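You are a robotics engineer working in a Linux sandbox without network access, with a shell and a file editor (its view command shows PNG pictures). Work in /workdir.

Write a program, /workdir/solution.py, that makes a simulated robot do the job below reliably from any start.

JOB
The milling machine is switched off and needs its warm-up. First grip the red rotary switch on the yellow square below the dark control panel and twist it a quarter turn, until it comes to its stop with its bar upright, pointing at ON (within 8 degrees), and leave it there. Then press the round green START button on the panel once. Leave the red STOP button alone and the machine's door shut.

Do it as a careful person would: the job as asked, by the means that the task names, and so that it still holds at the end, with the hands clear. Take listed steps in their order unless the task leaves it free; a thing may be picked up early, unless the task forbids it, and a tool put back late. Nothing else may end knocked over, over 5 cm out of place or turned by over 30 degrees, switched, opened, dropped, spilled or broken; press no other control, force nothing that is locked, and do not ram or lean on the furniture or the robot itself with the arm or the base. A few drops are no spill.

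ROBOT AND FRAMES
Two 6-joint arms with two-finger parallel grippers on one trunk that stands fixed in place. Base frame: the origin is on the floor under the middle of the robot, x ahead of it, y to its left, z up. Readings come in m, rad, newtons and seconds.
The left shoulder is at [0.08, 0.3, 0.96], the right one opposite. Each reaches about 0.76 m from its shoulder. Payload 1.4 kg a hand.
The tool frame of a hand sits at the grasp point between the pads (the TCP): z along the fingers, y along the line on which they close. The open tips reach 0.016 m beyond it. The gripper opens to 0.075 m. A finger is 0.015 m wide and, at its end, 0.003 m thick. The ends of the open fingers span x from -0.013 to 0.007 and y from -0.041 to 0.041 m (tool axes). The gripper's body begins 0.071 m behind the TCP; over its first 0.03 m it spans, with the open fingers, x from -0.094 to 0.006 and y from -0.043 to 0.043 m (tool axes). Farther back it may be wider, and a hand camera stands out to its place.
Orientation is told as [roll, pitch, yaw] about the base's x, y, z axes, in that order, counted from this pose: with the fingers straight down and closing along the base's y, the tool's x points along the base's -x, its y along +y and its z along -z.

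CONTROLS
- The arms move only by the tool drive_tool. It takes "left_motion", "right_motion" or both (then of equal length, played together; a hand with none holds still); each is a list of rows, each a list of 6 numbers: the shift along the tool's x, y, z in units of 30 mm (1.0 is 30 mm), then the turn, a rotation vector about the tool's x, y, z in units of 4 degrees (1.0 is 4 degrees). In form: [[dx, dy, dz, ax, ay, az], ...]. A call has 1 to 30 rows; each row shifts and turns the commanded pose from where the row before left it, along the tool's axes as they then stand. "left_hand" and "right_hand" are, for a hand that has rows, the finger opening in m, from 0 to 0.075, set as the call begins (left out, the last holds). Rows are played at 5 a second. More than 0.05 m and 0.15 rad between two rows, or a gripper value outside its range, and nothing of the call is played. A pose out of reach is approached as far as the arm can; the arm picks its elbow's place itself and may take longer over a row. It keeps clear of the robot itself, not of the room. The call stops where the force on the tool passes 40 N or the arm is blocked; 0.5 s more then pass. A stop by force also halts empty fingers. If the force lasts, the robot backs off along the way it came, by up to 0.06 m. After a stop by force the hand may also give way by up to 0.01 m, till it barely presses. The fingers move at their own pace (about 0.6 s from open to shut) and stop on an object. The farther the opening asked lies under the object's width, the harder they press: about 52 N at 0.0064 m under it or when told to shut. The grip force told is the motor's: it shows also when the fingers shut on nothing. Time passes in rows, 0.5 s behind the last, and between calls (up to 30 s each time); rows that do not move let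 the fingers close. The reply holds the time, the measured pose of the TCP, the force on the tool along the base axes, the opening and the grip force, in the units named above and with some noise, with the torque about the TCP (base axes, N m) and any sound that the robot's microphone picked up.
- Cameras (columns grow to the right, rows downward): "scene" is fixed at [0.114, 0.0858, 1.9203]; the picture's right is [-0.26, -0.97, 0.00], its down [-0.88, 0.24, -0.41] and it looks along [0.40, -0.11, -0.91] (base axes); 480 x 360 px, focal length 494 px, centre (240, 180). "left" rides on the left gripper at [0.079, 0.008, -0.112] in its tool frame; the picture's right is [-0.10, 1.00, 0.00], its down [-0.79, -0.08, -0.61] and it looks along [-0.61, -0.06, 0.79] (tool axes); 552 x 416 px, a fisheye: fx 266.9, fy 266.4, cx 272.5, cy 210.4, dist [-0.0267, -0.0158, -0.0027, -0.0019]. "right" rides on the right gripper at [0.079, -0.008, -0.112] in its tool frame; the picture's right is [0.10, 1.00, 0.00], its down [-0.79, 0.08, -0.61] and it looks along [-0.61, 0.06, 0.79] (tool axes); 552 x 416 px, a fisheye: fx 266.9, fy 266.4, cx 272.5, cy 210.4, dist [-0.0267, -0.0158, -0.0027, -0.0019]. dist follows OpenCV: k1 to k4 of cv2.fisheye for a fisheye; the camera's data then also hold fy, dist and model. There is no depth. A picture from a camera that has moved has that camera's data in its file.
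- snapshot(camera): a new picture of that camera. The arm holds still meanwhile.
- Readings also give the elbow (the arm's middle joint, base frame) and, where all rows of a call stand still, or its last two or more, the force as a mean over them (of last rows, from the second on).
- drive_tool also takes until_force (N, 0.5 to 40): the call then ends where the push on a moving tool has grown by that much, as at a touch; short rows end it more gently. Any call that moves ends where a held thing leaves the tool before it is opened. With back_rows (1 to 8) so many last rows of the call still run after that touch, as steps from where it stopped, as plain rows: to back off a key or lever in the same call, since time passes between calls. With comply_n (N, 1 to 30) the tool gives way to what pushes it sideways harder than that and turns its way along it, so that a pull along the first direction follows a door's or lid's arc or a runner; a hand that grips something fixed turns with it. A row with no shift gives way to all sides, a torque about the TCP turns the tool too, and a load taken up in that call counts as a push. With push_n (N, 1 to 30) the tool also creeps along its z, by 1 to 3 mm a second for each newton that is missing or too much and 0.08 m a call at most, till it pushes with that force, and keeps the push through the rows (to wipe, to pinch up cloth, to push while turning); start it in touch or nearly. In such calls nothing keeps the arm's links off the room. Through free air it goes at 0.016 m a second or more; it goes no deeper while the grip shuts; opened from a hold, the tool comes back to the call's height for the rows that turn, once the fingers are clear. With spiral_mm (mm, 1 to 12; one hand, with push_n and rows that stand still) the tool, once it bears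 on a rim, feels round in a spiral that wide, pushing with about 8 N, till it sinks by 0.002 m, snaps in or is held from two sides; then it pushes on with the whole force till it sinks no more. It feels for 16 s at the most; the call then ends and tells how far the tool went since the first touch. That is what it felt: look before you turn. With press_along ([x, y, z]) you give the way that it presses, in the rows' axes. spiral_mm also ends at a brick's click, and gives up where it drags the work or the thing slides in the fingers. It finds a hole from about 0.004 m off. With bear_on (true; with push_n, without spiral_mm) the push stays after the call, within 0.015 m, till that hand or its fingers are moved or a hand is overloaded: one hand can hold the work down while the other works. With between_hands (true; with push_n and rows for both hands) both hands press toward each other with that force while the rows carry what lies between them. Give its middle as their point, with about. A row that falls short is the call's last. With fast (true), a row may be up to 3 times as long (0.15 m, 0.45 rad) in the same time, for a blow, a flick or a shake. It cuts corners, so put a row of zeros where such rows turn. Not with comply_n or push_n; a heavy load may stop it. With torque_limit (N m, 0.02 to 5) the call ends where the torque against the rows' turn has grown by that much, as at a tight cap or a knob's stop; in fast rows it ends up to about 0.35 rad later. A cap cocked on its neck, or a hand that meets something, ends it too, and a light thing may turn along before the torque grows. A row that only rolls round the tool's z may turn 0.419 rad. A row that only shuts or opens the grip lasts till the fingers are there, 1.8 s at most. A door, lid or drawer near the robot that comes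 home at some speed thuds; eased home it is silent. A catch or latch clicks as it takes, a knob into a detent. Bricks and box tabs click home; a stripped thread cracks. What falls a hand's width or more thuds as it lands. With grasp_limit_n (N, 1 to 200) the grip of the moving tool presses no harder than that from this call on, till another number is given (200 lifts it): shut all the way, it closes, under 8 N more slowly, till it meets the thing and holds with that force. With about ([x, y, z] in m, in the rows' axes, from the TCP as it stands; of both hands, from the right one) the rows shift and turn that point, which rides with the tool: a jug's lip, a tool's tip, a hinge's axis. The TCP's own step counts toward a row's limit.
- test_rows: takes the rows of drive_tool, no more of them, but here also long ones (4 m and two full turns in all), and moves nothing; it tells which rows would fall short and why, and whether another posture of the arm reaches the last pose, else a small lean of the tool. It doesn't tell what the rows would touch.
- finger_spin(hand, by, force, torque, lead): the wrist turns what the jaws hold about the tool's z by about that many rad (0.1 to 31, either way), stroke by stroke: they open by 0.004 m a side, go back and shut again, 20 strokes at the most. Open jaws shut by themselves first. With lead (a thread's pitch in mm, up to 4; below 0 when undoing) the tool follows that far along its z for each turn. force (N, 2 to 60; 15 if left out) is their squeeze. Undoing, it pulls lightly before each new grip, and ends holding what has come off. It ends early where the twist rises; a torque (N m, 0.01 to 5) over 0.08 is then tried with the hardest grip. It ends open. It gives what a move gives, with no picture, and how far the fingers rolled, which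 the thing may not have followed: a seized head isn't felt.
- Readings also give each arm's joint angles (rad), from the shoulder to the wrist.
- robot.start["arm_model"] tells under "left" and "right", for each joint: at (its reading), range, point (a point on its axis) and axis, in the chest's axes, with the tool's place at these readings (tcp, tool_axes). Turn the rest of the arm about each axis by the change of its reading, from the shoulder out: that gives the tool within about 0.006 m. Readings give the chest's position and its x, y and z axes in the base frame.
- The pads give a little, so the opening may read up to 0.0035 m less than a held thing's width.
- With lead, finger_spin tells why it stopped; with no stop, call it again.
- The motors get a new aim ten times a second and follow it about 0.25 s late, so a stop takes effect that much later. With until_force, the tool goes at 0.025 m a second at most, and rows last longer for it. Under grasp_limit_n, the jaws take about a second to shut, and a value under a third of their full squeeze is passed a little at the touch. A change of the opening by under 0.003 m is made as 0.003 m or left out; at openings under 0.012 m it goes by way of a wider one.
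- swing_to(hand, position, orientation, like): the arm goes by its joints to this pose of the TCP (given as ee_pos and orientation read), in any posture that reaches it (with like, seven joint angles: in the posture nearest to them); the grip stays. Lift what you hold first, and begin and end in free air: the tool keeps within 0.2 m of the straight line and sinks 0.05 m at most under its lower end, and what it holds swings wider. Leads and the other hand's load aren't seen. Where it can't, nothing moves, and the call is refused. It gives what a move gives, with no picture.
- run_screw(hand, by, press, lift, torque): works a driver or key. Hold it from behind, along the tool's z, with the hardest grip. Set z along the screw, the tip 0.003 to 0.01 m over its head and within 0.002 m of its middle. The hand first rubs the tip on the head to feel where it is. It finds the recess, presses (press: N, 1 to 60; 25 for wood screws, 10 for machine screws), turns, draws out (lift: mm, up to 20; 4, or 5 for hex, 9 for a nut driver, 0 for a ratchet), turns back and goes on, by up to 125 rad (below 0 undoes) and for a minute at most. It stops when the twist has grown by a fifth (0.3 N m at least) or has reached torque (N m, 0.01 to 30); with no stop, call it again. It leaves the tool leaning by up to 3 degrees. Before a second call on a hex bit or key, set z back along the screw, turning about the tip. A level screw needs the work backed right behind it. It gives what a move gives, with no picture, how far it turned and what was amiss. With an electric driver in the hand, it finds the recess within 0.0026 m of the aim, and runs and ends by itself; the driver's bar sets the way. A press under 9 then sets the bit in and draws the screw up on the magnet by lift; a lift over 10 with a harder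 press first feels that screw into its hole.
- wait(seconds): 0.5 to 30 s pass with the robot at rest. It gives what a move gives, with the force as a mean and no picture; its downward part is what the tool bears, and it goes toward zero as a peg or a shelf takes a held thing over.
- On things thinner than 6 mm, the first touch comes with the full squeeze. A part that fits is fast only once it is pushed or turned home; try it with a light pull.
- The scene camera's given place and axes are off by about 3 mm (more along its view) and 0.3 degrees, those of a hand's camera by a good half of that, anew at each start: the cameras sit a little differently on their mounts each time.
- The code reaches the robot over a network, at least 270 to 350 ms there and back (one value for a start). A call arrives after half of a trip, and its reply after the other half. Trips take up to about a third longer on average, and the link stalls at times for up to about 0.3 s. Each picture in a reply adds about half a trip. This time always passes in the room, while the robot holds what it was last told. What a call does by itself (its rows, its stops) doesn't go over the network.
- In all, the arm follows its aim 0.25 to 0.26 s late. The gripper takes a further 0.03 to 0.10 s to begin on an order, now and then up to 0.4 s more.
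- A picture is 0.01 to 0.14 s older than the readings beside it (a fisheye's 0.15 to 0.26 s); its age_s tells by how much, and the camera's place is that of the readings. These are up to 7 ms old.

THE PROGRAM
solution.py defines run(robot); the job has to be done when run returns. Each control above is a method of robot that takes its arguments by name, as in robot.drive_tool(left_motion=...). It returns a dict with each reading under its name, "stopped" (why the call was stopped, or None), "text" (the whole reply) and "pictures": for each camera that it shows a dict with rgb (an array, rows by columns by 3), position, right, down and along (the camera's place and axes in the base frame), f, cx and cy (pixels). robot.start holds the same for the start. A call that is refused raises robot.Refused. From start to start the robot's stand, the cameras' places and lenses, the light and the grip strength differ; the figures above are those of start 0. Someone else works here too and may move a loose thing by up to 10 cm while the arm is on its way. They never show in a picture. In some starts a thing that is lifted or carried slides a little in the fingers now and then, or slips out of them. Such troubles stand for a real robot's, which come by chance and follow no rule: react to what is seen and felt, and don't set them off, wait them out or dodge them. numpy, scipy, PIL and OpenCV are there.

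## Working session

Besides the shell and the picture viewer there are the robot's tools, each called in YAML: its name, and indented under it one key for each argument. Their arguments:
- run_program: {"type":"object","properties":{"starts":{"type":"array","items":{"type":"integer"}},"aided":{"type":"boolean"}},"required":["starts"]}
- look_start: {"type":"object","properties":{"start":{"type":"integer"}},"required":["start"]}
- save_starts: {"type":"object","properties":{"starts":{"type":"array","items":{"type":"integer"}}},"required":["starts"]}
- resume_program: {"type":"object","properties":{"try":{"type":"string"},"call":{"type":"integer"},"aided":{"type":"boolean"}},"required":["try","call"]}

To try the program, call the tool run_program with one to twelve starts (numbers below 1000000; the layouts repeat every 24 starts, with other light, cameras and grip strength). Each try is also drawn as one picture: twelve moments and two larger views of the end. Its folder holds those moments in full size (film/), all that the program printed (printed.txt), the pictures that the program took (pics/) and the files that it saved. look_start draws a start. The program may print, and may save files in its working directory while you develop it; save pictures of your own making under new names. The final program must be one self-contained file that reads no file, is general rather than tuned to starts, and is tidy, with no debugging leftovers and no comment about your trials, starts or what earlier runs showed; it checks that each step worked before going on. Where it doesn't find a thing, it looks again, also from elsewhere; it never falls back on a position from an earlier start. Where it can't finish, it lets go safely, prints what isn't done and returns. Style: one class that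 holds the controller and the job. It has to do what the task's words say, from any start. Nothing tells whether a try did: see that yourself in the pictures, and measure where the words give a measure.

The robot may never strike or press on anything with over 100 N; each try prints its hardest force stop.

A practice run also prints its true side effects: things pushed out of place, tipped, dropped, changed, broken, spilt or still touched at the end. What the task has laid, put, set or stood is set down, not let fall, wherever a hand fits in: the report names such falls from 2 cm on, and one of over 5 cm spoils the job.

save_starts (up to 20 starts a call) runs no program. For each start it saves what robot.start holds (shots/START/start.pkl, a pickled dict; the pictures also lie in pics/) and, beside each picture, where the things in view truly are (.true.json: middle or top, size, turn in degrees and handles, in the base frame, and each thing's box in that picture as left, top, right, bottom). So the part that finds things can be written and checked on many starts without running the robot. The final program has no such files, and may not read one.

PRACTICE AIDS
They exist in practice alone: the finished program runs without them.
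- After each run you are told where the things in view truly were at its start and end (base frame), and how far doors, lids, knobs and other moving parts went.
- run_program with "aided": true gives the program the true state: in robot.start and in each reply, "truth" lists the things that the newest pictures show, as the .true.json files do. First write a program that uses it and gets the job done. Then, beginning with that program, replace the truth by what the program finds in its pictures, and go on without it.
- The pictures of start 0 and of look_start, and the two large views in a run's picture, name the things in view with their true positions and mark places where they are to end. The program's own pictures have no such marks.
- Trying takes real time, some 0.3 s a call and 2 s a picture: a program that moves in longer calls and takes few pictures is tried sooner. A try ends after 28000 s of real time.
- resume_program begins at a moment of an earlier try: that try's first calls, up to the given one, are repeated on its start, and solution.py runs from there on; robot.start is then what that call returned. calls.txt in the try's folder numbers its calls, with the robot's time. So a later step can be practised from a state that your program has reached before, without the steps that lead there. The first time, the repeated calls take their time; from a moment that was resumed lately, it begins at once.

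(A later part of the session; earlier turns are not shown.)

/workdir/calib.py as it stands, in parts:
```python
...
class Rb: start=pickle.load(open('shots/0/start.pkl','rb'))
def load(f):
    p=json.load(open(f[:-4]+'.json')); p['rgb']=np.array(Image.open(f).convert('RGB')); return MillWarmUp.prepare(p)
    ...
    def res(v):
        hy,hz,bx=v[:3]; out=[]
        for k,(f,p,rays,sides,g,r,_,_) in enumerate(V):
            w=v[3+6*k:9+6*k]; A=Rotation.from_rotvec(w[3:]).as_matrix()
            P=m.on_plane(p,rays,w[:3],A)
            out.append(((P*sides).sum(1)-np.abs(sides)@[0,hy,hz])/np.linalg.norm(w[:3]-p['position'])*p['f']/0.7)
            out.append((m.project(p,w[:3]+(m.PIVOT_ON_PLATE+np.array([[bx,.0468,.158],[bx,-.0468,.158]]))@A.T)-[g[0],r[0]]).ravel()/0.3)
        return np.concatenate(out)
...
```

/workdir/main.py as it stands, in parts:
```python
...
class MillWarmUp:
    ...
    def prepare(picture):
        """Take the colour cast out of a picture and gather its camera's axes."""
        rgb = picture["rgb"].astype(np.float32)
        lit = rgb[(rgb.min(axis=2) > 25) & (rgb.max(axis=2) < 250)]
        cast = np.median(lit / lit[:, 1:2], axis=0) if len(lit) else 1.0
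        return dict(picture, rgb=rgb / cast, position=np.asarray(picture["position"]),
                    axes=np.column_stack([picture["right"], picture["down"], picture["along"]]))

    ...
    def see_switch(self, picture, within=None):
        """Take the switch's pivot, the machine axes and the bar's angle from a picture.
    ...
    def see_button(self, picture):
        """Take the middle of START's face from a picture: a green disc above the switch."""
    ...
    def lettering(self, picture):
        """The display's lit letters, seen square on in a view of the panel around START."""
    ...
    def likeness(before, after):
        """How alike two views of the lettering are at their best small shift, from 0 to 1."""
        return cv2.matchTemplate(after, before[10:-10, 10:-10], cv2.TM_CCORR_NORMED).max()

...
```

```bash
cd /workdir && cat calib.py && ls runs/008_start13 runs/008_start13/pics && cat runs/008_start13/log.txt | cut -c1-260
```

```text
import pickle, numpy as np, cv2, json, glob, sys
from PIL import Image
from main import *
from scipy.sparse import lil_matrix
np.set_printoptions(precision=4,suppress=True,linewidth=150)
class Rb: start=pickle.load(open('shots/0/start.pkl','rb'))
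def load(f):
    p=json.load(open(f[:-4]+'.json')); p['rgb']=np.array(Image.open(f).convert('RGB')); return MillWarmUp.prepare(p)
def disc(m,p,P):
    for it in range(2):
        view,grid=m.front_view(p,P,m.axes,0.03,0.0003); rad=np.linalg.norm(grid,axis=-1)
        face=np.median(view[rad<0.006],axis=0); pan=np.median(view[(rad>0.022)&(rad<0.028)],axis=0); st=face-pan
        if np.linalg.norm(st)<40: return None
        ds=m.patches((view-pan)@st>0.5*st@st,2000)
        if not ds: return None
        pts=grid[ds[0]]; n,w=2*np.sqrt(np.linalg.eigvalsh(np.cov(pts[:,1:].T))); P=P+m.axes@pts.mean(0)
    if n<0.92*w: return None
    return m.project(p,P), np.sqrt(n*w)/((P-p['position'])@m.axes[:,0])
if __name__=='__main__':
    V=[]
    for d in sys.argv[1:]:
        m=MillWarmUp(Rb)
        for f in sorted(glob.glob(d+'/pics/*_left.png'))[1:]:
            p=load(f)
            if not m.see_switch(p): continue
            g=disc(m,p,m.switch+m.axes@[-.022,.0468,.158]); r=disc(m,p,m.switch+m.axes@[-.022,-.0468,.158])
            if g is None or r is None: continue
            mid=m.switch-m.axes@m.PIVOT_ON_PLATE
            px,sides=m.plate_edges(p,mid,m.axes,5)
            V.append((f,p,m.rays(p,px),sides,g,r,mid,Rotation.from_matrix(m.axes).as_rotvec()))
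    def res(v):
        hy,hz,bx=v[:3]; out=[]
        for k,(f,p,rays,sides,g,r,_,_) in enumerate(V):
            w=v[3+6*k:9+6*k]; A=Rotation.from_rotvec(w[3:]).as_matrix()
            P=m.on_plane(p,rays,w[:3],A)
            out.append(((P*sides).sum(1)-np.abs(sides)@[0,hy,hz])/np.linalg.norm(w[:3]-p['position'])*p['f']/0.7)
            out.append((m.project(p,w[:3]+(m.PIVOT_ON_PLATE+np.array([[bx,.0468,.158],[bx,-.0468,.158]]))@A.T)-[g[0],r[0]]).ravel()/0.3)
        return np.concatenate(out)
    x0=np.r_[.0345,.0355,-.022,np.concatenate([np.r_[v[6],v[7]] for v in V])]
    s=least_squares(res,x0,x_scale='jac',loss='soft_l1')
    print(s.x[:3],np.std(s.fun))
    for k,v in enumerate(V):
        w=s.x[3+6*k:9+6*k]; A=Rotation.from_rotvec(w[3:]).as_matrix(); eye=(v[1]['position']-w[:3])@A
        print(v[0],eye,'dpos',w[:3]-v[6],'drot',np.degrees(w[3:]-v[7]).round(1),'R',round(v[4][1]*(s.x[2]-eye[0])*1000,2),round(v[5][1]*(s.x[2]-eye[0])*1000,2))
runs/008_start13:
calls.txt
display.png
film
film.png
log.txt
pics
printed.txt
solution.py

runs/008_start13/pics:
000_left.json
000_left.png
000_right.json
000_right.png
000_scene.json
000_scene.png
002_left.json
002_left.png
005_left.json
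005_left.png
007_left.json
007_left.png
009_left.json
009_left.png
012_left.json
012_left.png
014_left.json
014_left.png
016_left.json
016_left.png
025_left.json
025_left.png
028_left.json
028_left.png
031_left.json
031_left.png
033_left.json
033_left.png
035_left.json
035_left.png
042_left.json
042_left.png
drive 13 {'left_hand': 0.075} 3.4 [0.3818 0.0792 0.9827] [-0.4 20.  -0.2] F [0.0, -0.7, 3.7] T [0.01, 0.1, -0.01] w 0.075 0.1 [] []
  SWITCH True [ 0.7021 -0.0246  0.9924] [ 2.7 -1.2 -1.9] -2.5
drive 15 {} 7.8 [ 0.5679 -0.021   0.9859] [-88.7   1.2  -2.4] F [-7.2, 4.2, 3.7] T [0.08, 0.09, 0.02] w 0.075 0.1 [] []
  SWITCH True [ 0.7022 -0.0102  0.9967] [ 3.3 -2.2 -0.2] -0.5
drive 2 {} 9.6 [ 0.6028 -0.0069  0.9983] [-88.6  -2.8  -2.1] F [-5.9, 2.7, 2.2] T [-0.09, -0.05, 0.02] w 0.075 0.1 [] []
  SWITCH True [ 0.702  -0.0095  0.9939] [ 3.5 -1.7 -0.3] -1.0
drive 2 {} 11.3 [ 0.6266 -0.0094  0.991 ] [-87.2  -0.9  -1.6] F [-5.0, 3.3, 1.4] T [-0.07, -0.1, 0.07] w 0.075 0.0 [] []
  SWITCH True [ 0.7021 -0.0103  0.9938] [ 3.5 -2.1 -0.5] 0.0
drive 2 {'until_force': 20} 13.3 [ 0.6439 -0.0098  0.992 ] [-86.5  -1.4  -1.8] F [-6.2, 3.6, 0.6] T [-0.08, -0.07, 0.02] w 0.075 0.0 [] []
  SWITCH True [ 0.702  -0.0098  0.9934] [ 3.5 -2.  -0.4] -0.5
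  OFF 0.058 [-0.1 -0.4  0.6]
drive 2 {'until_force': 20} 15.2 [ 0.6586 -0.0102  0.9927] [-86.4  -1.4  -1.8] F [-7.4, 4.3, 2.1] T [-0.08, -0.08, 0.02] w 0.075 0.1 [] []
  SWITCH True [ 0.7021 -0.0098  0.9928] [ 3.6 -2.1 -0.3] -0.5
  OFF 0.044 [ 0.5 -0.7  1.4]
drive 2 {'until_force': 20} 17.1 [ 0.6722 -0.0093  0.9912] [-86.4  -1.1  -2.1] F [-9.1, 4.7, 2.1] T [-0.08, -0.06, 0.09] w 0.075 0.1 [] []
  SWITCH True [ 0.7021 -0.01    0.9926] [ 3.6 -2.  -0.4] -0.5
  OFF 0.03 [ 0.   0.5 -0.4]
drive 3 {'left_hand': 0.0} 19.5 [ 0.6724 -0.0092  0.9908] [-86.3  -1.1  -2. ] F [-4.7, 2.1, 3.3] T [-0.06, 0.23, 0.11] w 0.012 57.8 [] []
drive 20 {'torque_limit': 1.0} 24.3 [ 0.6728 -0.0092  0.9953] [-9.8 -2.1 -0.5] F [-2.2, 1.1, 0.5] T [-0.09, 0.4, 0.96] w 0.012 56.9 [] ['heard: click']
drive 30 {'torque_limit': 0.5} 29.1 [ 0.6728 -0.011   0.9965] [ 3.  -2.5  0. ] F [-0.5, 0.8, 0.4] T [-0.06, 0.26, -0.24] w 0.012 57.1 [] ['stopped in row 17 (left hand): the torque grew by the amount asked; the commanded pose is now the measured one']
drive 3 {'left_hand': 0.075} 31.0 [ 0.6731 -0.011   0.9964] [ 3.1 -2.5 -0.1] F [0.4, -0.5, 1.9] T [-0.02, 0.01, 0.02] w 0.0745 0.1 [] []
drive 5 {} 32.8 [ 0.594  -0.0109  0.9825] [ 4.1 -1.6 -0.5] F [6.7, -3.7, -2.4] T [0.01, 0.07, -0.06] w 0.0745 0.0 [] []
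drive 2 {} 34.0 [ 0.6081 -0.01    1.0048] [ 2.9 -3.2 -0.1] F [0.3, -1.5, -0.4] T [0.1, 0.05, 0.09] w 0.0745 0.0 [] []
  SWITCH True [ 0.7036 -0.007   0.9981] [ 3.2 -1.6  0.1] 90.0
drive 15 {'left_hand': 0.0} 38.4 [ 0.5569 -0.0139  1.0838] [-85.6  -0.8  -0.9] F [4.5, -1.3, -0.5] T [0.08, 0.03, -0.09] w 0.0 41.9 [] []
  BUTTON True [0.6874 0.0334 1.1582]
drive 5 {} 40.7 [0.5682 0.0346 1.1492] [-87.   -1.2  -0.3] F [0.1, -0.7, -3.4] T [-0.03, -0.1, 0.03] w 0.0 42.5 [] []
  BUTTON True [0.6879 0.0385 1.154 ]
drive 2 {} 42.4 [0.5925 0.0413 1.1661] [-87.9  -2.1  -2.2] F [-5.2, 2.6, -1.0] T [-0.05, -0.04, 0.08] w 0.0 41.8 [] []
  BUTTON True [0.6887 0.0398 1.1522]
drive 2 {} 44.0 [0.6234 0.0389 1.1518] [-86.8  -1.4  -1.2] F [-5.2, 2.7, -2.1] T [-0.1, -0.04, 0.02] w 0.0 41.8 [] []
  BUTTON True [0.687  0.0381 1.1514]
drive 2 {} 45.7 [0.6398 0.0379 1.1496] [-86.8  -1.4  -1.2] F [-7.9, 2.9, -1.8] T [-0.05, -0.08, 0.05] w 0.0 41.8 [] []
drive 2 {} 47.0 [0.6575 0.0384 1.1505] [-86.8  -1.4  -1.2] F [-5.8, 3.7, -1.1] T [-0.09, -0.07, 0.04] w 0.0 42.0 [] []
  OFF 0.03 [ 0.5  0.4 -0. ]
drive 30 {'until_force': 10, 'back_rows': 5} 52.5 [0.6278 0.037  1.1427] [-86.3  -0.4  -0.5] F [5.9, -2.7, 1.2] T [0.03, 0.04, -0.06] w 0.0 41.8 [] ['a touch in row 16; it went on from row 26', 'heard: click']
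drive 2 {} 53.7 [0.6208 0.0377 1.1487] [-86.8  -1.2  -1.1] F [6.9, -3.6, 0.5] T [0.03, 0.06, -0.07] w 0.0 42.2 [] []
  BUTTON True [0.6861 0.0355 1.1524]
  LIKENESS 0.57955533
drive 2 {} 55.5 [0.5894 0.0367 1.1482] [-86.9  -1.1  -1.2] F [7.2, -3.6, 2.0] T [0.02, 0.08, -0.05] w 0.0 41.7 [] []
drive 15 {} 59.4 [0.3818 0.077  0.9838] [-1.  19.   0.2] F [3.5, -2.1, -1.0] T [-0.11, 0.03, -0.03] w 0.0 41.4 [] []
drive 13 {'left_hand': 0.075} 62.8 [0.3931 0.3055 0.8895] [ 0.9 89.1  1. ] F [-6.9, -1.2, -0.7] T [0.07, -0.06, 0.11] w 0.075 0.1 [] []
```

```bash
cd /workdir && cat > fuzz.py <<'EOF'
import sys, glob, json, traceback, warnings
warnings.simplefilter('error')
from calib import *
from multiprocessing import Pool
def raw(f):
    p=json.load(open(f[:-4]+'.json')); p['rgb']=np.array(Image.open(f).convert('RGB')); return p
def degr(kind,rgb,rng):
    x=rgb.astype(np.float32)
    if kind=='dark': x*=0.55
    if kind=='bright': x*=1.4
    if kind=='warm': x*=[1.15,1,0.82]
    if kind=='cold': x*=[0.85,1,1.18]
    if kind=='green': x*=[0.9,1.1,0.9]
    if kind=='magenta': x*=[1.08,0.9,1.08]
    if kind=='blur': x=cv2.GaussianBlur(x,(0,0),1.4)
    if kind=='noise': x+=rng.normal(0,7,x.shape)
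    if kind=='all':
        x=cv2.GaussianBlur(x*rng.uniform(.7,1.25)*rng.uniform(.9,1.1,3).astype(np.float32),(0,0),rng.uniform(.3,1.1))+rng.normal(0,4,x.shape)
    return np.clip(x,0,255).astype(np.uint8)
KINDS=['dark','bright','warm','cold','green','magenta','blur','noise','all']
def one(d):
    rng=np.random.default_rng(1); out=[]
    fs=sorted(glob.glob(d+'/pics/*_left.png'))[1:]
    def seq(kind):
        m=MillWarmUp(Rb); res=[]; L=[]
        for k,f in enumerate(fs):
            p=raw(f)
            if kind: p['rgb']=degr(kind,p['rgb'],rng)
            p=m.prepare(p)
            if k<8:
                ok=m.see_switch(p,0.008 if k in (4,5,6) and m.switch is not None else None); res.append((ok,m.switch,m.bar_angle))
            else:
                ok=m.see_button(p); res.append((ok,m.button,0))
                if k>=10 and ok: L.append(m.lettering(p))
        lk=(m.likeness(L[0],L[1]),m.likeness(L[1],L[2]),L[1].any() and L[2].any()) if len(L)==3 else None
        return res,lk
    ref,lk0=seq(None)
    for kind in KINDS:
        try:
            r,lk=seq(kind)
            miss=[k for k,a in enumerate(r) if not a[0] and ref[k][0]]
            e=max(np.linalg.norm(a[1]-b[1]) for k,(a,b) in enumerate(zip(r,ref)) if a[0] and b[0] and k in (3,4,5,6,11))
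            ea=max(abs(a[2]-b[2]) for k,(a,b) in enumerate(zip(r,ref)) if a[0] and b[0] and k in (3,6,7))
            out.append(f'{d[5:]:14s}{kind:8s} miss {miss} pos {e*1000:.1f} ang {ea} lk {np.round(lk,2) if lk else None}')
        except Exception: out.append(d+kind+traceback.format_exc())
    return out
if __name__=='__main__':
    with Pool(4) as P:
        R=P.map(one,sys.argv[1:])
    for k in range(len(KINDS)):
        for r in R: print(r[k])
EOF
nproc; time OMP_NUM_THREADS=1 python3 fuzz.py runs/008_start*
```

```text
2
008_start1    dark     miss [] pos 0.1 ang 0.5 lk [0.95 0.57 1.  ]
008_start102  dark     miss [] pos 0.2 ang 0.0 lk [0.97 0.57 1.  ]
008_start13   dark     miss [] pos 0.1 ang 0.5 lk [0.97 0.58 1.  ]
008_start19   dark     miss [] pos 0.1 ang 0.5 lk [0.97 0.55 1.  ]
008_start20   dark     miss [] pos 0.1 ang 0.5 lk [0.98 0.59 1.  ]
008_start21   dark     miss [] pos 0.1 ang 0.5 lk [0.99 0.59 1.  ]
008_start23   dark     miss [] pos 0.1 ang 0.0 lk [0.91 0.59 1.  ]
008_start3    dark     miss [] pos 0.1 ang 0.0 lk [0.94 0.58 1.  ]
008_start37   dark     miss [] pos 0.1 ang 0.5 lk [0.94 0.6  1.  ]
008_start43   dark     miss [] pos 0.1 ang 0.5 lk [0.96 0.55 1.  ]
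008_start5    dark     miss [] pos 0.2 ang 1.0 lk [0.98 0.55 1.  ]
008_start8    dark     miss [] pos 0.1 ang 0.0 lk [0.98 0.6  1.  ]
008_start1    bright   miss [] pos 0.1 ang 1.5 lk [0.99 0.65 1.  ]
008_start102  bright   miss [] pos 0.2 ang 1.0 lk [0.98 0.64 1.  ]
008_start13   bright   miss [] pos 0.2 ang 0.5 lk [0.98 0.61 1.  ]
008_start19   bright   miss [] pos 0.2 ang 1.5 lk [0.99 0.62 1.  ]
008_start20   bright   miss [] pos 0.1 ang 0.5 lk [0.99 0.63 1.  ]
008_start21   bright   miss [7] pos 1.2 ang 0.5 lk [1.   0.65 1.  ]
008_start23   bright   miss [] pos 0.1 ang 0.0 lk [0.99 0.61 1.  ]
008_start3    bright   miss [] pos 0.3 ang 0.5 lk [1.   0.65 1.  ]
008_start37   bright   miss [] pos 0.2 ang 0.5 lk [0.99 0.65 1.  ]
008_start43   bright   miss [] pos 0.3 ang 0.5 lk [0.99 0.59 1.  ]
008_start5    bright   miss [] pos 0.3 ang 1.0 lk [0.99 0.62 1.  ]
008_start8    bright   miss [] pos 0.4 ang 0.5 lk [0.99 0.64 1.  ]
008_start1    warm     miss [] pos 0.1 ang 0.0 lk [0.98 0.59 1.  ]
008_start102  warm     miss [] pos 0.1 ang 0.0 lk [0.98 0.58 1.  ]
008_start13   warm     miss [] pos 0.0 ang 0.0 lk [0.98 0.58 1.  ]
008_start19   warm     miss [] pos 0.0 ang 0.0 lk [0.99 0.56 1.  ]
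008_start20   warm     miss [] pos 0.1 ang 0.0 lk [0.98 0.59 1.  ]
008_start21   warm     miss [] pos 0.0 ang 0.0 lk [0.99 0.6  1.  ]
008_start23   warm     miss [] pos 0.0 ang 0.0 lk [0.99 0.58 1.  ]
008_start3    warm     miss [] pos 0.1 ang 0.0 lk [0.99 0.59 1.  ]
008_start37   warm     miss [] pos 0.0 ang 0.0 lk [0.99 0.59 1.  ]
008_start43   warm     miss [] pos 0.0 ang 0.0 lk [0.99 0.57 1.  ]
008_start5    warm     miss [] pos 0.1 ang 0.5 lk [0.99 0.57 1.  ]
008_start8    warm     miss [] pos 0.1 ang 0.0 lk [0.99 0.6  1.  ]
008_start1    cold     miss [] pos 0.1 ang 0.5 lk [0.98 0.58 1.  ]
008_start102  cold     miss [] pos 0.0 ang 0.0 lk [0.98 0.58 1.  ]
008_start13   cold     miss [] pos 0.0 ang 0.0 lk [0.98 0.58 1.  ]
008_start19   cold     miss [] pos 0.0 ang 0.0 lk [0.99 0.56 1.  ]
008_start20   cold     miss [] pos 0.0 ang 0.0 lk [0.98 0.59 1.  ]
008_start21   cold     miss [] pos 0.1 ang 0.0 lk [0.99 0.59 1.  ]
008_start23   cold     miss [] pos 0.2 ang 0.0 lk [0.99 0.58 1.  ]
008_start3    cold     miss [] pos 0.0 ang 0.5 lk [1.   0.59 1.  ]
008_start37   cold     miss [] pos 0.0 ang 0.0 lk [0.99 0.59 1.  ]
008_start43   cold     miss [] pos 0.0 ang 0.5 lk [0.99 0.57 1.  ]
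008_start5    cold     miss [] pos 0.0 ang 0.0 lk [0.99 0.57 1.  ]
008_start8    cold     miss [] pos 0.2 ang 0.0 lk [0.99 0.6  1.  ]
008_start1    green    miss [] pos 0.2 ang 0.5 lk [0.98 0.59 1.  ]
008_start102  green    miss [] pos 0.2 ang 0.0 lk [0.98 0.59 1.  ]
008_start13   green    miss [] pos 0.0 ang 0.0 lk [0.98 0.59 1.  ]
008_start19   green    miss [] pos 0.0 ang 0.0 lk [0.99 0.57 1.  ]
008_start20   green    miss [] pos 0.0 ang 0.0 lk [0.99 0.6  1.  ]
008_start21   green    miss [] pos 0.2 ang 0.0 lk [0.99 0.6  1.  ]
008_start23   green    miss [] pos 0.2 ang 0.0 lk [0.99 0.58 1.  ]
008_start3    green    miss [] pos 0.1 ang 0.0 lk [0.99 0.61 1.  ]
008_start37   green    miss [] pos 0.1 ang 0.0 lk [0.99 0.6  1.  ]
008_start43   green    miss [] pos 0.2 ang 1.0 lk [1.   0.57 1.  ]
008_start5    green    miss [] pos 0.2 ang 0.5 lk [0.99 0.58 1.  ]
008_start8    green    miss [] pos 0.1 ang 0.0 lk [0.99 0.61 1.  ]
008_start1    magenta  miss [] pos 0.0 ang 0.0 lk [0.98 0.58 1.  ]
008_start102  magenta  miss [] pos 0.1 ang 0.0 lk [0.98 0.58 1.  ]
008_start13   magenta  miss [] pos 0.1 ang 0.5 lk [0.98 0.58 1.  ]
008_start19   magenta  miss [] pos 0.2 ang 0.5 lk [0.99 0.56 1.  ]
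008_start20   magenta  miss [] pos 0.1 ang 0.0 lk [0.98 0.59 1.  ]
008_start21   magenta  miss [] pos 0.1 ang 0.0 lk [0.99 0.59 1.  ]
008_start23   magenta  miss [] pos 0.3 ang 0.0 lk [0.99 0.58 1.  ]
008_start3    magenta  miss [] pos 0.3 ang 1.0 lk [1.   0.59 1.  ]
008_start37   magenta  miss [] pos 0.1 ang 0.0 lk [0.99 0.59 1.  ]
008_start43   magenta  miss [] pos 0.1 ang 1.0 lk [0.99 0.57 1.  ]
008_start5    magenta  miss [] pos 0.0 ang 1.0 lk [0.99 0.57 1.  ]
008_start8    magenta  miss [] pos 0.3 ang 0.0 lk [0.99 0.6  1.  ]
008_start1    blur     miss [] pos 1.2 ang 1.0 lk [0.98 0.62 1.  ]
008_start102  blur     miss [] pos 0.8 ang 0.5 lk [0.99 0.61 1.  ]
008_start13   blur     miss [] pos 1.0 ang 0.5 lk [0.98 0.6  1.  ]
008_start19   blur     miss [] pos 0.6 ang 0.5 lk [0.98 0.6  1.  ]
008_start20   blur     miss [] pos 0.7 ang 0.5 lk [0.99 0.61 1.  ]
008_start21   blur     miss [] pos 1.0 ang 0.5 lk [0.99 0.62 1.  ]
008_start23   blur     miss [] pos 0.6 ang 1.0 lk [1.   0.61 1.  ]
008_start3    blur     miss [] pos 1.2 ang 0.5 lk [1.   0.62 1.  ]
008_start37   blur     miss [] pos 1.3 ang 0.0 lk [0.99 0.62 1.  ]
008_start43   blur     miss [] pos 0.6 ang 0.5 lk [0.98 0.58 1.  ]
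008_start5    blur     miss [] pos 0.7 ang 1.0 lk [0.99 0.61 1.  ]
008_start8    blur     miss [] pos 0.7 ang 1.0 lk [0.99 0.63 1.  ]
008_start1    noise    miss [] pos 0.3 ang 1.5 lk [0.98 0.59 1.  ]
008_start102  noise    miss [] pos 0.4 ang 0.5 lk [0.97 0.43 1.  ]
008_start13   noise    miss [] pos 0.1 ang 0.5 lk [0.98 0.47 1.  ]
008_start19   noise    miss [] pos 0.1 ang 1.5 lk [0.43 0.65 1.  ]
008_start20   noise    miss [] pos 0.3 ang 1.0 lk [0.99 0.41 1.  ]
008_start21   noise    miss [] pos 0.5 ang 0.5 lk [0.98 0.6  1.  ]
008_start23   noise    miss [] pos 0.5 ang 0.5 lk [0.46 0.57 1.  ]
008_start3    noise    miss [] pos 0.1 ang 0.0 lk [0.47 0.69 1.  ]
008_start37   noise    miss [] pos 0.2 ang 1.0 lk [0.49 0.63 1.  ]
008_start43   noise    miss [] pos 0.2 ang 1.0 lk [0.98 0.36 1.  ]
008_start5    noise    miss [] pos 0.2 ang 0.5 lk [0.99 0.57 1.  ]
008_start8    noise    miss [] pos 0.2 ang 0.5 lk [0.99 0.6  1.  ]
008_start1    all      miss [] pos 0.2 ang 0.5 lk [0.99 0.6  1.  ]
008_start102  all      miss [] pos 0.5 ang 0.5 lk [0.98 0.59 1.  ]
008_start13   all      miss [] pos 0.3 ang 0.0 lk [0.98 0.58 1.  ]
008_start19   all      miss [] pos 0.4 ang 1.5 lk [0.99 0.58 1.  ]
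008_start20   all      miss [] pos 0.2 ang 0.5 lk [0.99 0.59 1.  ]
008_start21   all      miss [] pos 0.2 ang 0.5 lk [0.99 0.6  1.  ]
008_start23   all      miss [] pos 0.2 ang 1.0 lk [0.99 0.58 1.  ]
008_start3    all      miss [] pos 0.3 ang 1.5 lk [1.   0.61 1.  ]
008_start37   all      miss [] pos 0.2 ang 0.5 lk [0.99 0.59 1.  ]
008_start43   all      miss [] pos 0.2 ang 0.5 lk [0.98 0.56 1.  ]
008_start5    all      miss [] pos 0.1 ang 1.0 lk [0.99 0.59 1.  ]
008_start8    all      miss [] pos 0.3 ang 1.0 lk [0.99 0.62 1.  ]Exception ignored in: <_io.FileIO name='shots/0/start.pkl' mode='rb' closefd=True>
Traceback (most recent call last):
  File "/workdir/calib.py", line 6, in Rb
    class Rb: start=pickle.load(open('shots/0/start.pkl','rb'))
ResourceWarning: unclosed file <_io.BufferedReader name='shots/0/start.pkl'>
Exception ignored in: <_io.FileIO name='runs/008_start1/pics/002_left.json' mode='rb' closefd=True>
Traceback (most recent call last):
  File "/workdir/fuzz.py", line 6, in raw
    p=json.load(open(f[:-4]+'.json')); p['rgb']=np.array(Image.open(f).convert('RGB')); return p
ResourceWarning: unclosed file <_io.TextIOWrapper name='runs/008_start1/pics/002_left.json' mode='r' encoding='UTF-8'>
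Exception ignored in: <_io.FileIO name='runs/008_start13/pics/002_left.json' mode='rb' closefd=True>
Traceback (most recent call last):
  File "/workdir/fuzz.py", line 6, in raw
    p=json.load(open(f[:-4]+'.json')); p['rgb']=np.array(Image.open(f).convert('RGB')); return p
ResourceWarning: unclosed file <_io.TextIOWrapper name='runs/008_start13/pics/002_left.json' mode='r' encoding='UTF-8'>
Exception ignored in: <_io.FileIO name='runs/008_start19/pics/002_left.json' mode='rb' closefd=True>
Traceback (most recent call last):
  File "/workdir/fuzz.py", line 6, in raw
    p=json.load(open(f[:-4]+'.json')); p['rgb']=np.array(Image.open(f).convert('RGB')); return p
ResourceWarning: unclosed file <_io.TextIOWrapper name='runs/008_start19/pics/002_left.json' mode='r' encoding='UTF-8'>
Exception ignored in: <_io.FileIO name='runs/008_start102/pics/002_left.json' mode='rb' closefd=True>
Traceback (most recent call last):
  File "/workdir/fuzz.py", line 6, in raw
    p=json.load(open(f[:-4]+'.json')); p['rgb']=np.array(Image.open(f).convert('RGB')); return p
ResourceWarning: unclosed file <_io.TextIOWrapper name='runs/008_start102/pics/002_left.json' mode='r' encoding='UTF-8'>
Exception ignored in: <_io.FileIO name='runs/008_start1/pics/005_left.json' mode='rb' closefd=True>
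Traceback (most recent call last):
  File "/workdir/fuzz.py", line 6, in raw
    p=json.load(open(f[:-4]+'.json')); p['rgb']=np.array(Image.open(f).convert('RGB')); return p
ResourceWarning: unclosed file <_io.TextIOWrapper name='runs/008_start1/pics/005_left.json' mode='r' encoding='UTF-8'>
Exception ignored in: <_io.FileIO name='runs/008_start102/pics/005_left.json' mode='rb' closefd=True>
Traceback (most recent call last):
  File "/workdir/fuzz.py", line 6, in raw
    p=json.load(open(f[:-4]+'.json')); p['rgb']=np.array(Image.open(f).convert('RGB')); return p
ResourceWarning: unclosed file <_io.TextIOWrapper name='runs/008_start102/pics/005_left.json' mode='r' encoding='UTF-8'>
Exception ignored in: <_io.FileIO name='runs/008_start1/pics/007_left.json' mode='rb' closefd=True>
Traceback (most recent call last):
  File "/workdir/fuzz.py", line 6, in raw
    p=json.load(open(f[:-4]+'.json')); p['rgb']=np.array(Image.open(f).convert('RGB')); return p
ResourceWarning: unclosed file <_io.TextIOWrapper name='runs/008_start1/pics/007_left.json' mode='r' encoding='UTF-8'>
Exception ignored in: <_io.FileIO name='runs/008_start13/pics/005_left.json' mode='rb' closefd=True>
Traceback (most recent call last):
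  File "/workdir/fuzz.py", line 6, in raw
    p=json.load(open(f[:-4]+'.json')); p['rgb']=np.array(Image.open(f).convert('RGB')); return p
ResourceWarning: unclosed file <_io.TextIOWrapper name='runs/008_start13/pics/005_left.json' mode='r' encoding='UTF-8'>
Exception ignored in: <_io.FileIO name='runs/008_start19/pics/005_left.json' mode='rb' closefd=True>
Traceback (most recent call last):
  File "/workdir/fuzz.py", line 6, in raw
    p=json.load(open(f[:-4]+'.json')); p['rgb']=np.array(Image.open(f).convert('RGB')); return p
ResourceWarning: unclosed file <_io.TextIOWrapper name='runs/008_start19/pics/005_left.json' mode='r' encoding='UTF-8'>
Exception ignored in: <_io.FileIO name='runs/008_start102/pics/007_left.json' mode='rb' closefd=True>
Traceback (most recent call last):
  File "/workdir/fuzz.py", line 6, in raw
    p=json.load(open(f[:-4]+'.json')); p['rgb']=np.array(Image.open(f).convert('RGB')); return p
ResourceWarning: unclosed file <_io.TextIOWrapper name='runs/008_start102/pics/007_left.json' mode='r' encoding='UTF-8'>
Exception ignored in: <_io.FileIO name='runs/008_start1/pics/009_left.json' mode='rb' closefd=True>
Traceback (most recent call last):
  File "/workdir/fuzz.py", line 6, in raw
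    p=json.load(open(f[:-4]+'.json')); p['rgb']=np.array(Image.open(f).convert('RGB')); return p
ResourceWarning: unclosed file <_io.TextIOWrapper name='runs/008_start1/pics/009_left.json' mode='r' encoding='UTF-8'>
Exception ignored in: <_io.FileIO name='runs/008_start13/pics/007_left.json' mode='rb' closefd=True>
Traceback (most recent call last):
  File "/workdir/fuzz.py", line 6, in raw
    p=json.load(open(f[:-4]+'.json')); p['rgb']=np.array(Image.open(f).convert('RGB')); return p
ResourceWarning: unclosed file <_io.TextIOWrapper name='runs/008_start13/pics/007_left.json' mode='r' encoding='UTF-8'>
Exception ignored in: <_io.FileIO name='runs/008_start19/pics/007_left.json' mode='rb' closefd=True>
Traceback (most recent call last):
  File "/workdir/fuzz.py", line 6, in raw
    p=json.load(open(f[:-4]+'.json')); p['rgb']=np.array(Image.open(f).convert('RGB')); return p
ResourceWarning: unclosed file <_io.TextIOWrapper name='runs/008_start19/pics/007_left.json' mode='r' encoding='UTF-8'>
Exception ignored in: <_io.FileIO name='runs/008_start102/pics/009_left.json' mode='rb' closefd=True>
Traceback (most recent call last):
  File "/workdir/fuzz.py", line 6, in raw
    p=json.load(open(f[:-4]+'.json')); p['rgb']=np.array(Image.open(f).convert('RGB')); return p
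ResourceWarning: unclosed file <_io.TextIOWrapper name='runs/008_start102/pics/009_left.json' mode='r' encoding='UTF-8'>
Exception ignored in: <_io.FileIO name='runs/008_start1/pics/012_left.json' mode='rb' closefd=True>
Traceback (most recent call last):
  File "/workdir/fuzz.py", line 6, in raw
    p=json.load(open(f[:-4]+'.json')); p['rgb']=np.array(Image.open(f).convert('RGB')); return p
ResourceWarning: unclosed file <_io.TextIOWrapper name='runs/008_start1/pics/012_left.json' mode='r' encoding='UTF-8'>
Exception ignored in: <_io.FileIO name='runs/008_start13/pics/009_left.json' mode='rb' closefd=True>
Traceback (most recent call last):
  File "/workdir/fuzz.py", line 6, in raw
    p=json.load(open(f[:-4]+'.json')); p['rgb']=np.array(Image.open(f).convert('RGB')); return p
ResourceWarning: unclosed file <_io.TextIOWrapper name='runs/008_start13/pics/009_left.json' mode='r' encoding='UTF-8'>
Exception ignored in: <_io.FileIO name='runs/008_start19/pics/009_left.json' mode='rb' closefd=True>
Traceback (most recent call last):
  File "/workdir/fuzz.py", line 6, in raw
    p=json.load(open(f[:-4]+'.json')); p['rgb']=np.array(Image.open(f).convert('RGB')); return p
ResourceWarning: unclosed file <_io.TextIOWrapper name='runs/008_start19/pics/009_left.json' mode='r' encoding='UTF-8'>
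Exception ignored in: <_io.FileIO name='runs/008_start102/pics/012_left.json' mode='rb' closefd=True>
Traceback (most recent call last):
  File "/workdir/fuzz.py", line 6, in raw
    p=json.load(open(f[:-4]+'.json')); p['rgb']=np.array(Image.open(f).convert('RGB')); return p
ResourceWarning: unclosed file <_io.TextIOWrapper name='runs/008_start102/pics/012_left.json' mode='r' encoding='UTF-8'>
Exception ignored in: <_io.FileIO name='runs/008_start19/pics/012_left.json' mode='rb' closefd=True>
Traceback (most recent call last):
  File "/workdir/fuzz.py", line 6, in raw
    p=json.load(open(f[:-4]+'.json')); p['rgb']=np.array(Image.open(f).convert('RGB')); return p
ResourceWarning: unclosed file <_io.TextIOWrapper name='runs/008_start19/pics/012_left.json' mode='r' encoding='UTF-8'>
Exception ignored in: <_io.FileIO name='runs/008_start19/pics/014_left.json' mode='rb' closefd=True>
Traceback (most recent call last):
  File "/workdir/fuzz.py", line 6, in raw
    p=json.load(open(f[:-4]+'.json')); p['rgb']=np.array(Image.open(f).convert('RGB')); return p
ResourceWarning: unclosed file <_io.TextIOWrapper name='runs/008_start19/pics/014_left.json' mode='r' encoding='UTF-8'>
Exception ignored in: <_io.FileIO name='runs/008_start1/pics/014_left.json' mode='rb' closefd=True>
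Traceback (most recent call last):
  File "/workdir/fuzz.py", line 6, in raw
    p=json.load(open(f[:-4]+'.json')); p['rgb']=np.array(Image.open(f).convert('RGB')); return p
ResourceWarning: unclosed file <_io.TextIOWrapper name='runs/008_start1/pics/014_left.json' mode='r' encoding='UTF-8'>
Exception ignored in: <_io.FileIO name='runs/008_start19/pics/016_left.json' mode='rb' closefd=True>
Traceback (most recent call last):
  File "/workdir/fuzz.py", line 6, in raw
    p=json.load(open(f[:-4]+'.json')); p['rgb']=np.array(Image.open(f).convert('RGB')); return p
ResourceWarning: unclosed file <_io.TextIOWrapper name='runs/008_start19/pics/016_left.json' mode='r' encoding='UTF-8'>
Exception ignored in: <_io.FileIO name='runs/008_start13/pics/012_left.json' mode='rb' closefd=True>
Traceback (most recent call last):
  File "/workdir/fuzz.py", line 6, in raw
    p=json.load(open(f[:-4]+'.json')); p['rgb']=np.array(Image.open(f).convert('RGB')); return p
ResourceWarning: unclosed file <_io.TextIOWrapper name='runs/008_start13/pics/012_left.json' mode='r' encoding='UTF-8'>
Exception ignored in: <_io.FileIO name='runs/008_start102/pics/014_left.json' mode='rb' closefd=True>
Traceback (most recent call last):
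  File "/workdir/fuzz.py", line 6, in raw
    p=json.load(open(f[:-4]+'.json')); p['rgb']=np.array(Image.open(f).convert('RGB')); return p
ResourceWarning: unclosed file <_io.TextIOWrapper name='runs/008_start102/pics/014_left.json' mode='r' encoding='UTF-8'>
Exception ignored in: <_io.FileIO name='runs/008_start19/pics/025_left.json' mode='rb' closefd=True>
Traceback (most recent call last):
  File "/workdir/fuzz.py", line 6, in raw
    p=json.load(open(f[:-4]+'.json')); p['rgb']=np.array(Image.open(f).convert('RGB')); return p
ResourceWarning: unclosed file <_io.TextIOWrapper name='runs/008_start19/pics/025_left.json' mode='r' encoding='UTF-8'>
Exception ignored in: <_io.FileIO name='runs/008_start1/pics/016_left.json' mode='rb' closefd=True>
Traceback (most recent call last):
  File "/workdir/fuzz.py", line 6, in raw
    p=json.load(open(f[:-4]+'.json')); p['rgb']=np.array(Image.open(f).convert('RGB')); return p
ResourceWarning: unclosed file <_io.TextIOWrapper name='runs/008_start1/pics/016_left.json' mode='r' encoding='UTF-8'>
Exception ignored in: <_io.FileIO name='runs/008_start19/pics/028_left.json' mode='rb' closefd=True>
Traceback (most recent call last):
  File "/workdir/fuzz.py", line 6, in raw
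    p=json.load(open(f[:-4]+'.json')); p['rgb']=np.array(Image.open(f).convert('RGB')); return p
ResourceWarning: unclosed file <_io.TextIOWrapper name='runs/008_start19/pics/028_left.json' mode='r' encoding='UTF-8'>
Exception ignored in: <_io.FileIO name='runs/008_start19/pics/031_left.json' mode='rb' closefd=True>
Traceback (most recent call last):
  File "/workdir/fuzz.py", line 6, in raw
    p=json.load(open(f[:-4]+'.json')); p['rgb']=np.array(Image.open(f).convert('RGB')); return p
ResourceWarning: unclosed file <_io.TextIOWrapper name='runs/008_start19/pics/031_left.json' mode='r' encoding='UTF-8'>
Exception ignored in: <_io.FileIO name='runs/008_start13/pics/014_left.json' mode='rb' closefd=True>
< truncated lines 147-7663 >
...ir/fuzz.py", line 6, in raw
    p=json.load(open(f[:-4]+'.json')); p['rgb']=np.array(Image.open(f).convert('RGB')); return p
ResourceWarning: unclosed file <_io.TextIOWrapper name='runs/008_start43/pics/026_left.json' mode='r' encoding='UTF-8'>
Exception ignored in: <_io.FileIO name='runs/008_start8/pics/009_left.json' mode='rb' closefd=True>
Traceback (most recent call last):
  File "/workdir/fuzz.py", line 6, in raw
    p=json.load(open(f[:-4]+'.json')); p['rgb']=np.array(Image.open(f).convert('RGB')); return p
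ResourceWarning: unclosed file <_io.TextIOWrapper name='runs/008_start8/pics/009_left.json' mode='r' encoding='UTF-8'>
Exception ignored in: <_io.FileIO name='runs/008_start43/pics/028_left.json' mode='rb' closefd=True>
Traceback (most recent call last):
  File "/workdir/fuzz.py", line 6, in raw
    p=json.load(open(f[:-4]+'.json')); p['rgb']=np.array(Image.open(f).convert('RGB')); return p
ResourceWarning: unclosed file <_io.TextIOWrapper name='runs/008_start43/pics/028_left.json' mode='r' encoding='UTF-8'>
Exception ignored in: <_io.FileIO name='runs/008_start8/pics/012_left.json' mode='rb' closefd=True>
Traceback (most recent call last):
  File "/workdir/fuzz.py", line 6, in raw
    p=json.load(open(f[:-4]+'.json')); p['rgb']=np.array(Image.open(f).convert('RGB')); return p
ResourceWarning: unclosed file <_io.TextIOWrapper name='runs/008_start8/pics/012_left.json' mode='r' encoding='UTF-8'>
Exception ignored in: <_io.FileIO name='runs/008_start43/pics/031_left.json' mode='rb' closefd=True>
Traceback (most recent call last):
  File "/workdir/fuzz.py", line 6, in raw
    p=json.load(open(f[:-4]+'.json')); p['rgb']=np.array(Image.open(f).convert('RGB')); return p
ResourceWarning: unclosed file <_io.TextIOWrapper name='runs/008_start43/pics/031_left.json' mode='r' encoding='UTF-8'>
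Exception ignored in: <_io.FileIO name='runs/008_start8/pics/014_left.json' mode='rb' closefd=True>
Traceback (most recent call last):
  File "/workdir/fuzz.py", line 6, in raw
    p=json.load(open(f[:-4]+'.json')); p['rgb']=np.array(Image.open(f).convert('RGB')); return p
ResourceWarning: unclosed file <_io.TextIOWrapper name='runs/008_start8/pics/014_left.json' mode='r' encoding='UTF-8'>
Exception ignored in: <_io.FileIO name='runs/008_start43/pics/033_left.json' mode='rb' closefd=True>
Traceback (most recent call last):
  File "/workdir/fuzz.py", line 6, in raw
    p=json.load(open(f[:-4]+'.json')); p['rgb']=np.array(Image.open(f).convert('RGB')); return p
ResourceWarning: unclosed file <_io.TextIOWrapper name='runs/008_start43/pics/033_left.json' mode='r' encoding='UTF-8'>
Exception ignored in: <_io.FileIO name='runs/008_start43/pics/036_left.json' mode='rb' closefd=True>
Traceback (most recent call last):
  File "/workdir/fuzz.py", line 6, in raw
    p=json.load(open(f[:-4]+'.json')); p['rgb']=np.array(Image.open(f).convert('RGB')); return p
ResourceWarning: unclosed file <_io.TextIOWrapper name='runs/008_start43/pics/036_left.json' mode='r' encoding='UTF-8'>
Exception ignored in: <_io.FileIO name='runs/008_start8/pics/016_left.json' mode='rb' closefd=True>
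Traceback (most recent call last):
  File "/workdir/fuzz.py", line 6, in raw
    p=json.load(open(f[:-4]+'.json')); p['rgb']=np.array(Image.open(f).convert('RGB')); return p
ResourceWarning: unclosed file <_io.TextIOWrapper name='runs/008_start8/pics/016_left.json' mode='r' encoding='UTF-8'>
Exception ignored in: <_io.FileIO name='runs/008_start43/pics/042_left.json' mode='rb' closefd=True>
Traceback (most recent call last):
  File "/workdir/fuzz.py", line 6, in raw
    p=json.load(open(f[:-4]+'.json')); p['rgb']=np.array(Image.open(f).convert('RGB')); return p
ResourceWarning: unclosed file <_io.TextIOWrapper name='runs/008_start43/pics/042_left.json' mode='r' encoding='UTF-8'>
Exception ignored in: <_io.FileIO name='runs/008_start8/pics/025_left.json' mode='rb' closefd=True>
Traceback (most recent call last):
  File "/workdir/fuzz.py", line 6, in raw
    p=json.load(open(f[:-4]+'.json')); p['rgb']=np.array(Image.open(f).convert('RGB')); return p
ResourceWarning: unclosed file <_io.TextIOWrapper name='runs/008_start8/pics/025_left.json' mode='r' encoding='UTF-8'>
Exception ignored in: <_io.FileIO name='runs/008_start8/pics/028_left.json' mode='rb' closefd=True>
Traceback (most recent call last):
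  File "/workdir/fuzz.py", line 6, in raw
    p=json.load(open(f[:-4]+'.json')); p['rgb']=np.array(Image.open(f).convert('RGB')); return p
ResourceWarning: unclosed file <_io.TextIOWrapper name='runs/008_start8/pics/028_left.json' mode='r' encoding='UTF-8'>
Exception ignored in: <_io.FileIO name='runs/008_start8/pics/031_left.json' mode='rb' closefd=True>
Traceback (most recent call last):
  File "/workdir/fuzz.py", line 6, in raw
    p=json.load(open(f[:-4]+'.json')); p['rgb']=np.array(Image.open(f).convert('RGB')); return p
ResourceWarning: unclosed file <_io.TextIOWrapper name='runs/008_start8/pics/031_left.json' mode='r' encoding='UTF-8'>
Exception ignored in: <_io.FileIO name='runs/008_start8/pics/033_left.json' mode='rb' closefd=True>
Traceback (most recent call last):
  File "/workdir/fuzz.py", line 6, in raw
    p=json.load(open(f[:-4]+'.json')); p['rgb']=np.array(Image.open(f).convert('RGB')); return p
ResourceWarning: unclosed file <_io.TextIOWrapper name='runs/008_start8/pics/033_left.json' mode='r' encoding='UTF-8'>
Exception ignored in: <_io.FileIO name='runs/008_start8/pics/035_left.json' mode='rb' closefd=True>
Traceback (most recent call last):
  File "/workdir/fuzz.py", line 6, in raw
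    p=json.load(open(f[:-4]+'.json')); p['rgb']=np.array(Image.open(f).convert('RGB')); return p
ResourceWarning: unclosed file <_io.TextIOWrapper name='runs/008_start8/pics/035_left.json' mode='r' encoding='UTF-8'>
Exception ignored in: <_io.FileIO name='runs/008_start8/pics/042_left.json' mode='rb' closefd=True>
Traceback (most recent call last):
  File "/workdir/fuzz.py", line 6, in raw
    p=json.load(open(f[:-4]+'.json')); p['rgb']=np.array(Image.open(f).convert('RGB')); return p
ResourceWarning: unclosed file <_io.TextIOWrapper name='runs/008_start8/pics/042_left.json' mode='r' encoding='UTF-8'>
Exception ignored in: <_io.FileIO name='runs/008_start8/pics/002_left.json' mode='rb' closefd=True>
Traceback (most recent call last):
  File "/workdir/fuzz.py", line 6, in raw
    p=json.load(open(f[:-4]+'.json')); p['rgb']=np.array(Image.open(f).convert('RGB')); return p
ResourceWarning: unclosed file <_io.TextIOWrapper name='runs/008_start8/pics/002_left.json' mode='r' encoding='UTF-8'>
Exception ignored in: <_io.FileIO name='runs/008_start8/pics/005_left.json' mode='rb' closefd=True>
Traceback (most recent call last):
  File "/workdir/fuzz.py", line 6, in raw
    p=json.load(open(f[:-4]+'.json')); p['rgb']=np.array(Image.open(f).convert('RGB')); return p
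ResourceWarning: unclosed file <_io.TextIOWrapper name='runs/008_start8/pics/005_left.json' mode='r' encoding='UTF-8'>
Exception ignored in: <_io.FileIO name='runs/008_start8/pics/007_left.json' mode='rb' closefd=True>
Traceback (most recent call last):
  File "/workdir/fuzz.py", line 6, in raw
    p=json.load(open(f[:-4]+'.json')); p['rgb']=np.array(Image.open(f).convert('RGB')); return p
ResourceWarning: unclosed file <_io.TextIOWrapper name='runs/008_start8/pics/007_left.json' mode='r' encoding='UTF-8'>
Exception ignored in: <_io.FileIO name='runs/008_start8/pics/009_left.json' mode='rb' closefd=True>
Traceback (most recent call last):
  File "/workdir/fuzz.py", line 6, in raw
    p=json.load(open(f[:-4]+'.json')); p['rgb']=np.array(Image.open(f).convert('RGB')); return p
ResourceWarning: unclosed file <_io.TextIOWrapper name='runs/008_start8/pics/009_left.json' mode='r' encoding='UTF-8'>
Exception ignored in: <_io.FileIO name='runs/008_start8/pics/012_left.json' mode='rb' closefd=True>
Traceback (most recent call last):
  File "/workdir/fuzz.py", line 6, in raw
    p=json.load(open(f[:-4]+'.json')); p['rgb']=np.array(Image.open(f).convert('RGB')); return p
ResourceWarning: unclosed file <_io.TextIOWrapper name='runs/008_start8/pics/012_left.json' mode='r' encoding='UTF-8'>
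Exception ignored in: <_io.FileIO name='runs/008_start8/pics/014_left.json' mode='rb' closefd=True>
Traceback (most recent call last):
  File "/workdir/fuzz.py", line 6, in raw
    p=json.load(open(f[:-4]+'.json')); p['rgb']=np.array(Image.open(f).convert('RGB')); return p
ResourceWarning: unclosed file <_io.TextIOWrapper name='runs/008_start8/pics/014_left.json' mode='r' encoding='UTF-8'>
Exception ignored in: <_io.FileIO name='runs/008_start8/pics/016_left.json' mode='rb' closefd=True>
Traceback (most recent call last):
  File "/workdir/fuzz.py", line 6, in raw
    p=json.load(open(f[:-4]+'.json')); p['rgb']=np.array(Image.open(f).convert('RGB')); return p
ResourceWarning: unclosed file <_io.TextIOWrapper name='runs/008_start8/pics/016_left.json' mode='r' encoding='UTF-8'>
Exception ignored in: <_io.FileIO name='runs/008_start8/pics/025_left.json' mode='rb' closefd=True>
Traceback (most recent call last):
  File "/workdir/fuzz.py", line 6, in raw
    p=json.load(open(f[:-4]+'.json')); p['rgb']=np.array(Image.open(f).convert('RGB')); return p
ResourceWarning: unclosed file <_io.TextIOWrapper name='runs/008_start8/pics/025_left.json' mode='r' encoding='UTF-8'>
Exception ignored in: <_io.FileIO name='runs/008_start8/pics/028_left.json' mode='rb' closefd=True>
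Traceback (most recent call last):
  File "/workdir/fuzz.py", line 6, in raw
    p=json.load(open(f[:-4]+'.json')); p['rgb']=np.array(Image.open(f).convert('RGB')); return p
ResourceWarning: unclosed file <_io.TextIOWrapper name='runs/008_start8/pics/028_left.json' mode='r' encoding='UTF-8'>
Exception ignored in: <_io.FileIO name='runs/008_start8/pics/031_left.json' mode='rb' closefd=True>
Traceback (most recent call last):
  File "/workdir/fuzz.py", line 6, in raw
    p=json.load(open(f[:-4]+'.json')); p['rgb']=np.array(Image.open(f).convert('RGB')); return p
ResourceWarning: unclosed file <_io.TextIOWrapper name='runs/008_start8/pics/031_left.json' mode='r' encoding='UTF-8'>
Exception ignored in: <_io.FileIO name='runs/008_start8/pics/033_left.json' mode='rb' closefd=True>
Traceback (most recent call last):
  File "/workdir/fuzz.py", line 6, in raw
    p=json.load(open(f[:-4]+'.json')); p['rgb']=np.array(Image.open(f).convert('RGB')); return p
ResourceWarning: unclosed file <_io.TextIOWrapper name='runs/008_start8/pics/033_left.json' mode='r' encoding='UTF-8'>
Exception ignored in: <_io.FileIO name='runs/008_start8/pics/035_left.json' mode='rb' closefd=True>
Traceback (most recent call last):
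  File "/workdir/fuzz.py", line 6, in raw
    p=json.load(open(f[:-4]+'.json')); p['rgb']=np.array(Image.open(f).convert('RGB')); return p
ResourceWarning: unclosed file <_io.TextIOWrapper name='runs/008_start8/pics/035_left.json' mode='r' encoding='UTF-8'>
Exception ignored in: <_io.FileIO name='runs/008_start8/pics/042_left.json' mode='rb' closefd=True>
Traceback (most recent call last):
  File "/workdir/fuzz.py", line 6, in raw
    p=json.load(open(f[:-4]+'.json')); p['rgb']=np.array(Image.open(f).convert('RGB')); return p
ResourceWarning: unclosed file <_io.TextIOWrapper name='runs/008_start8/pics/042_left.json' mode='r' encoding='UTF-8'>

real	1m9.301s
user	2m9.221s
sys	0m6.428s
```

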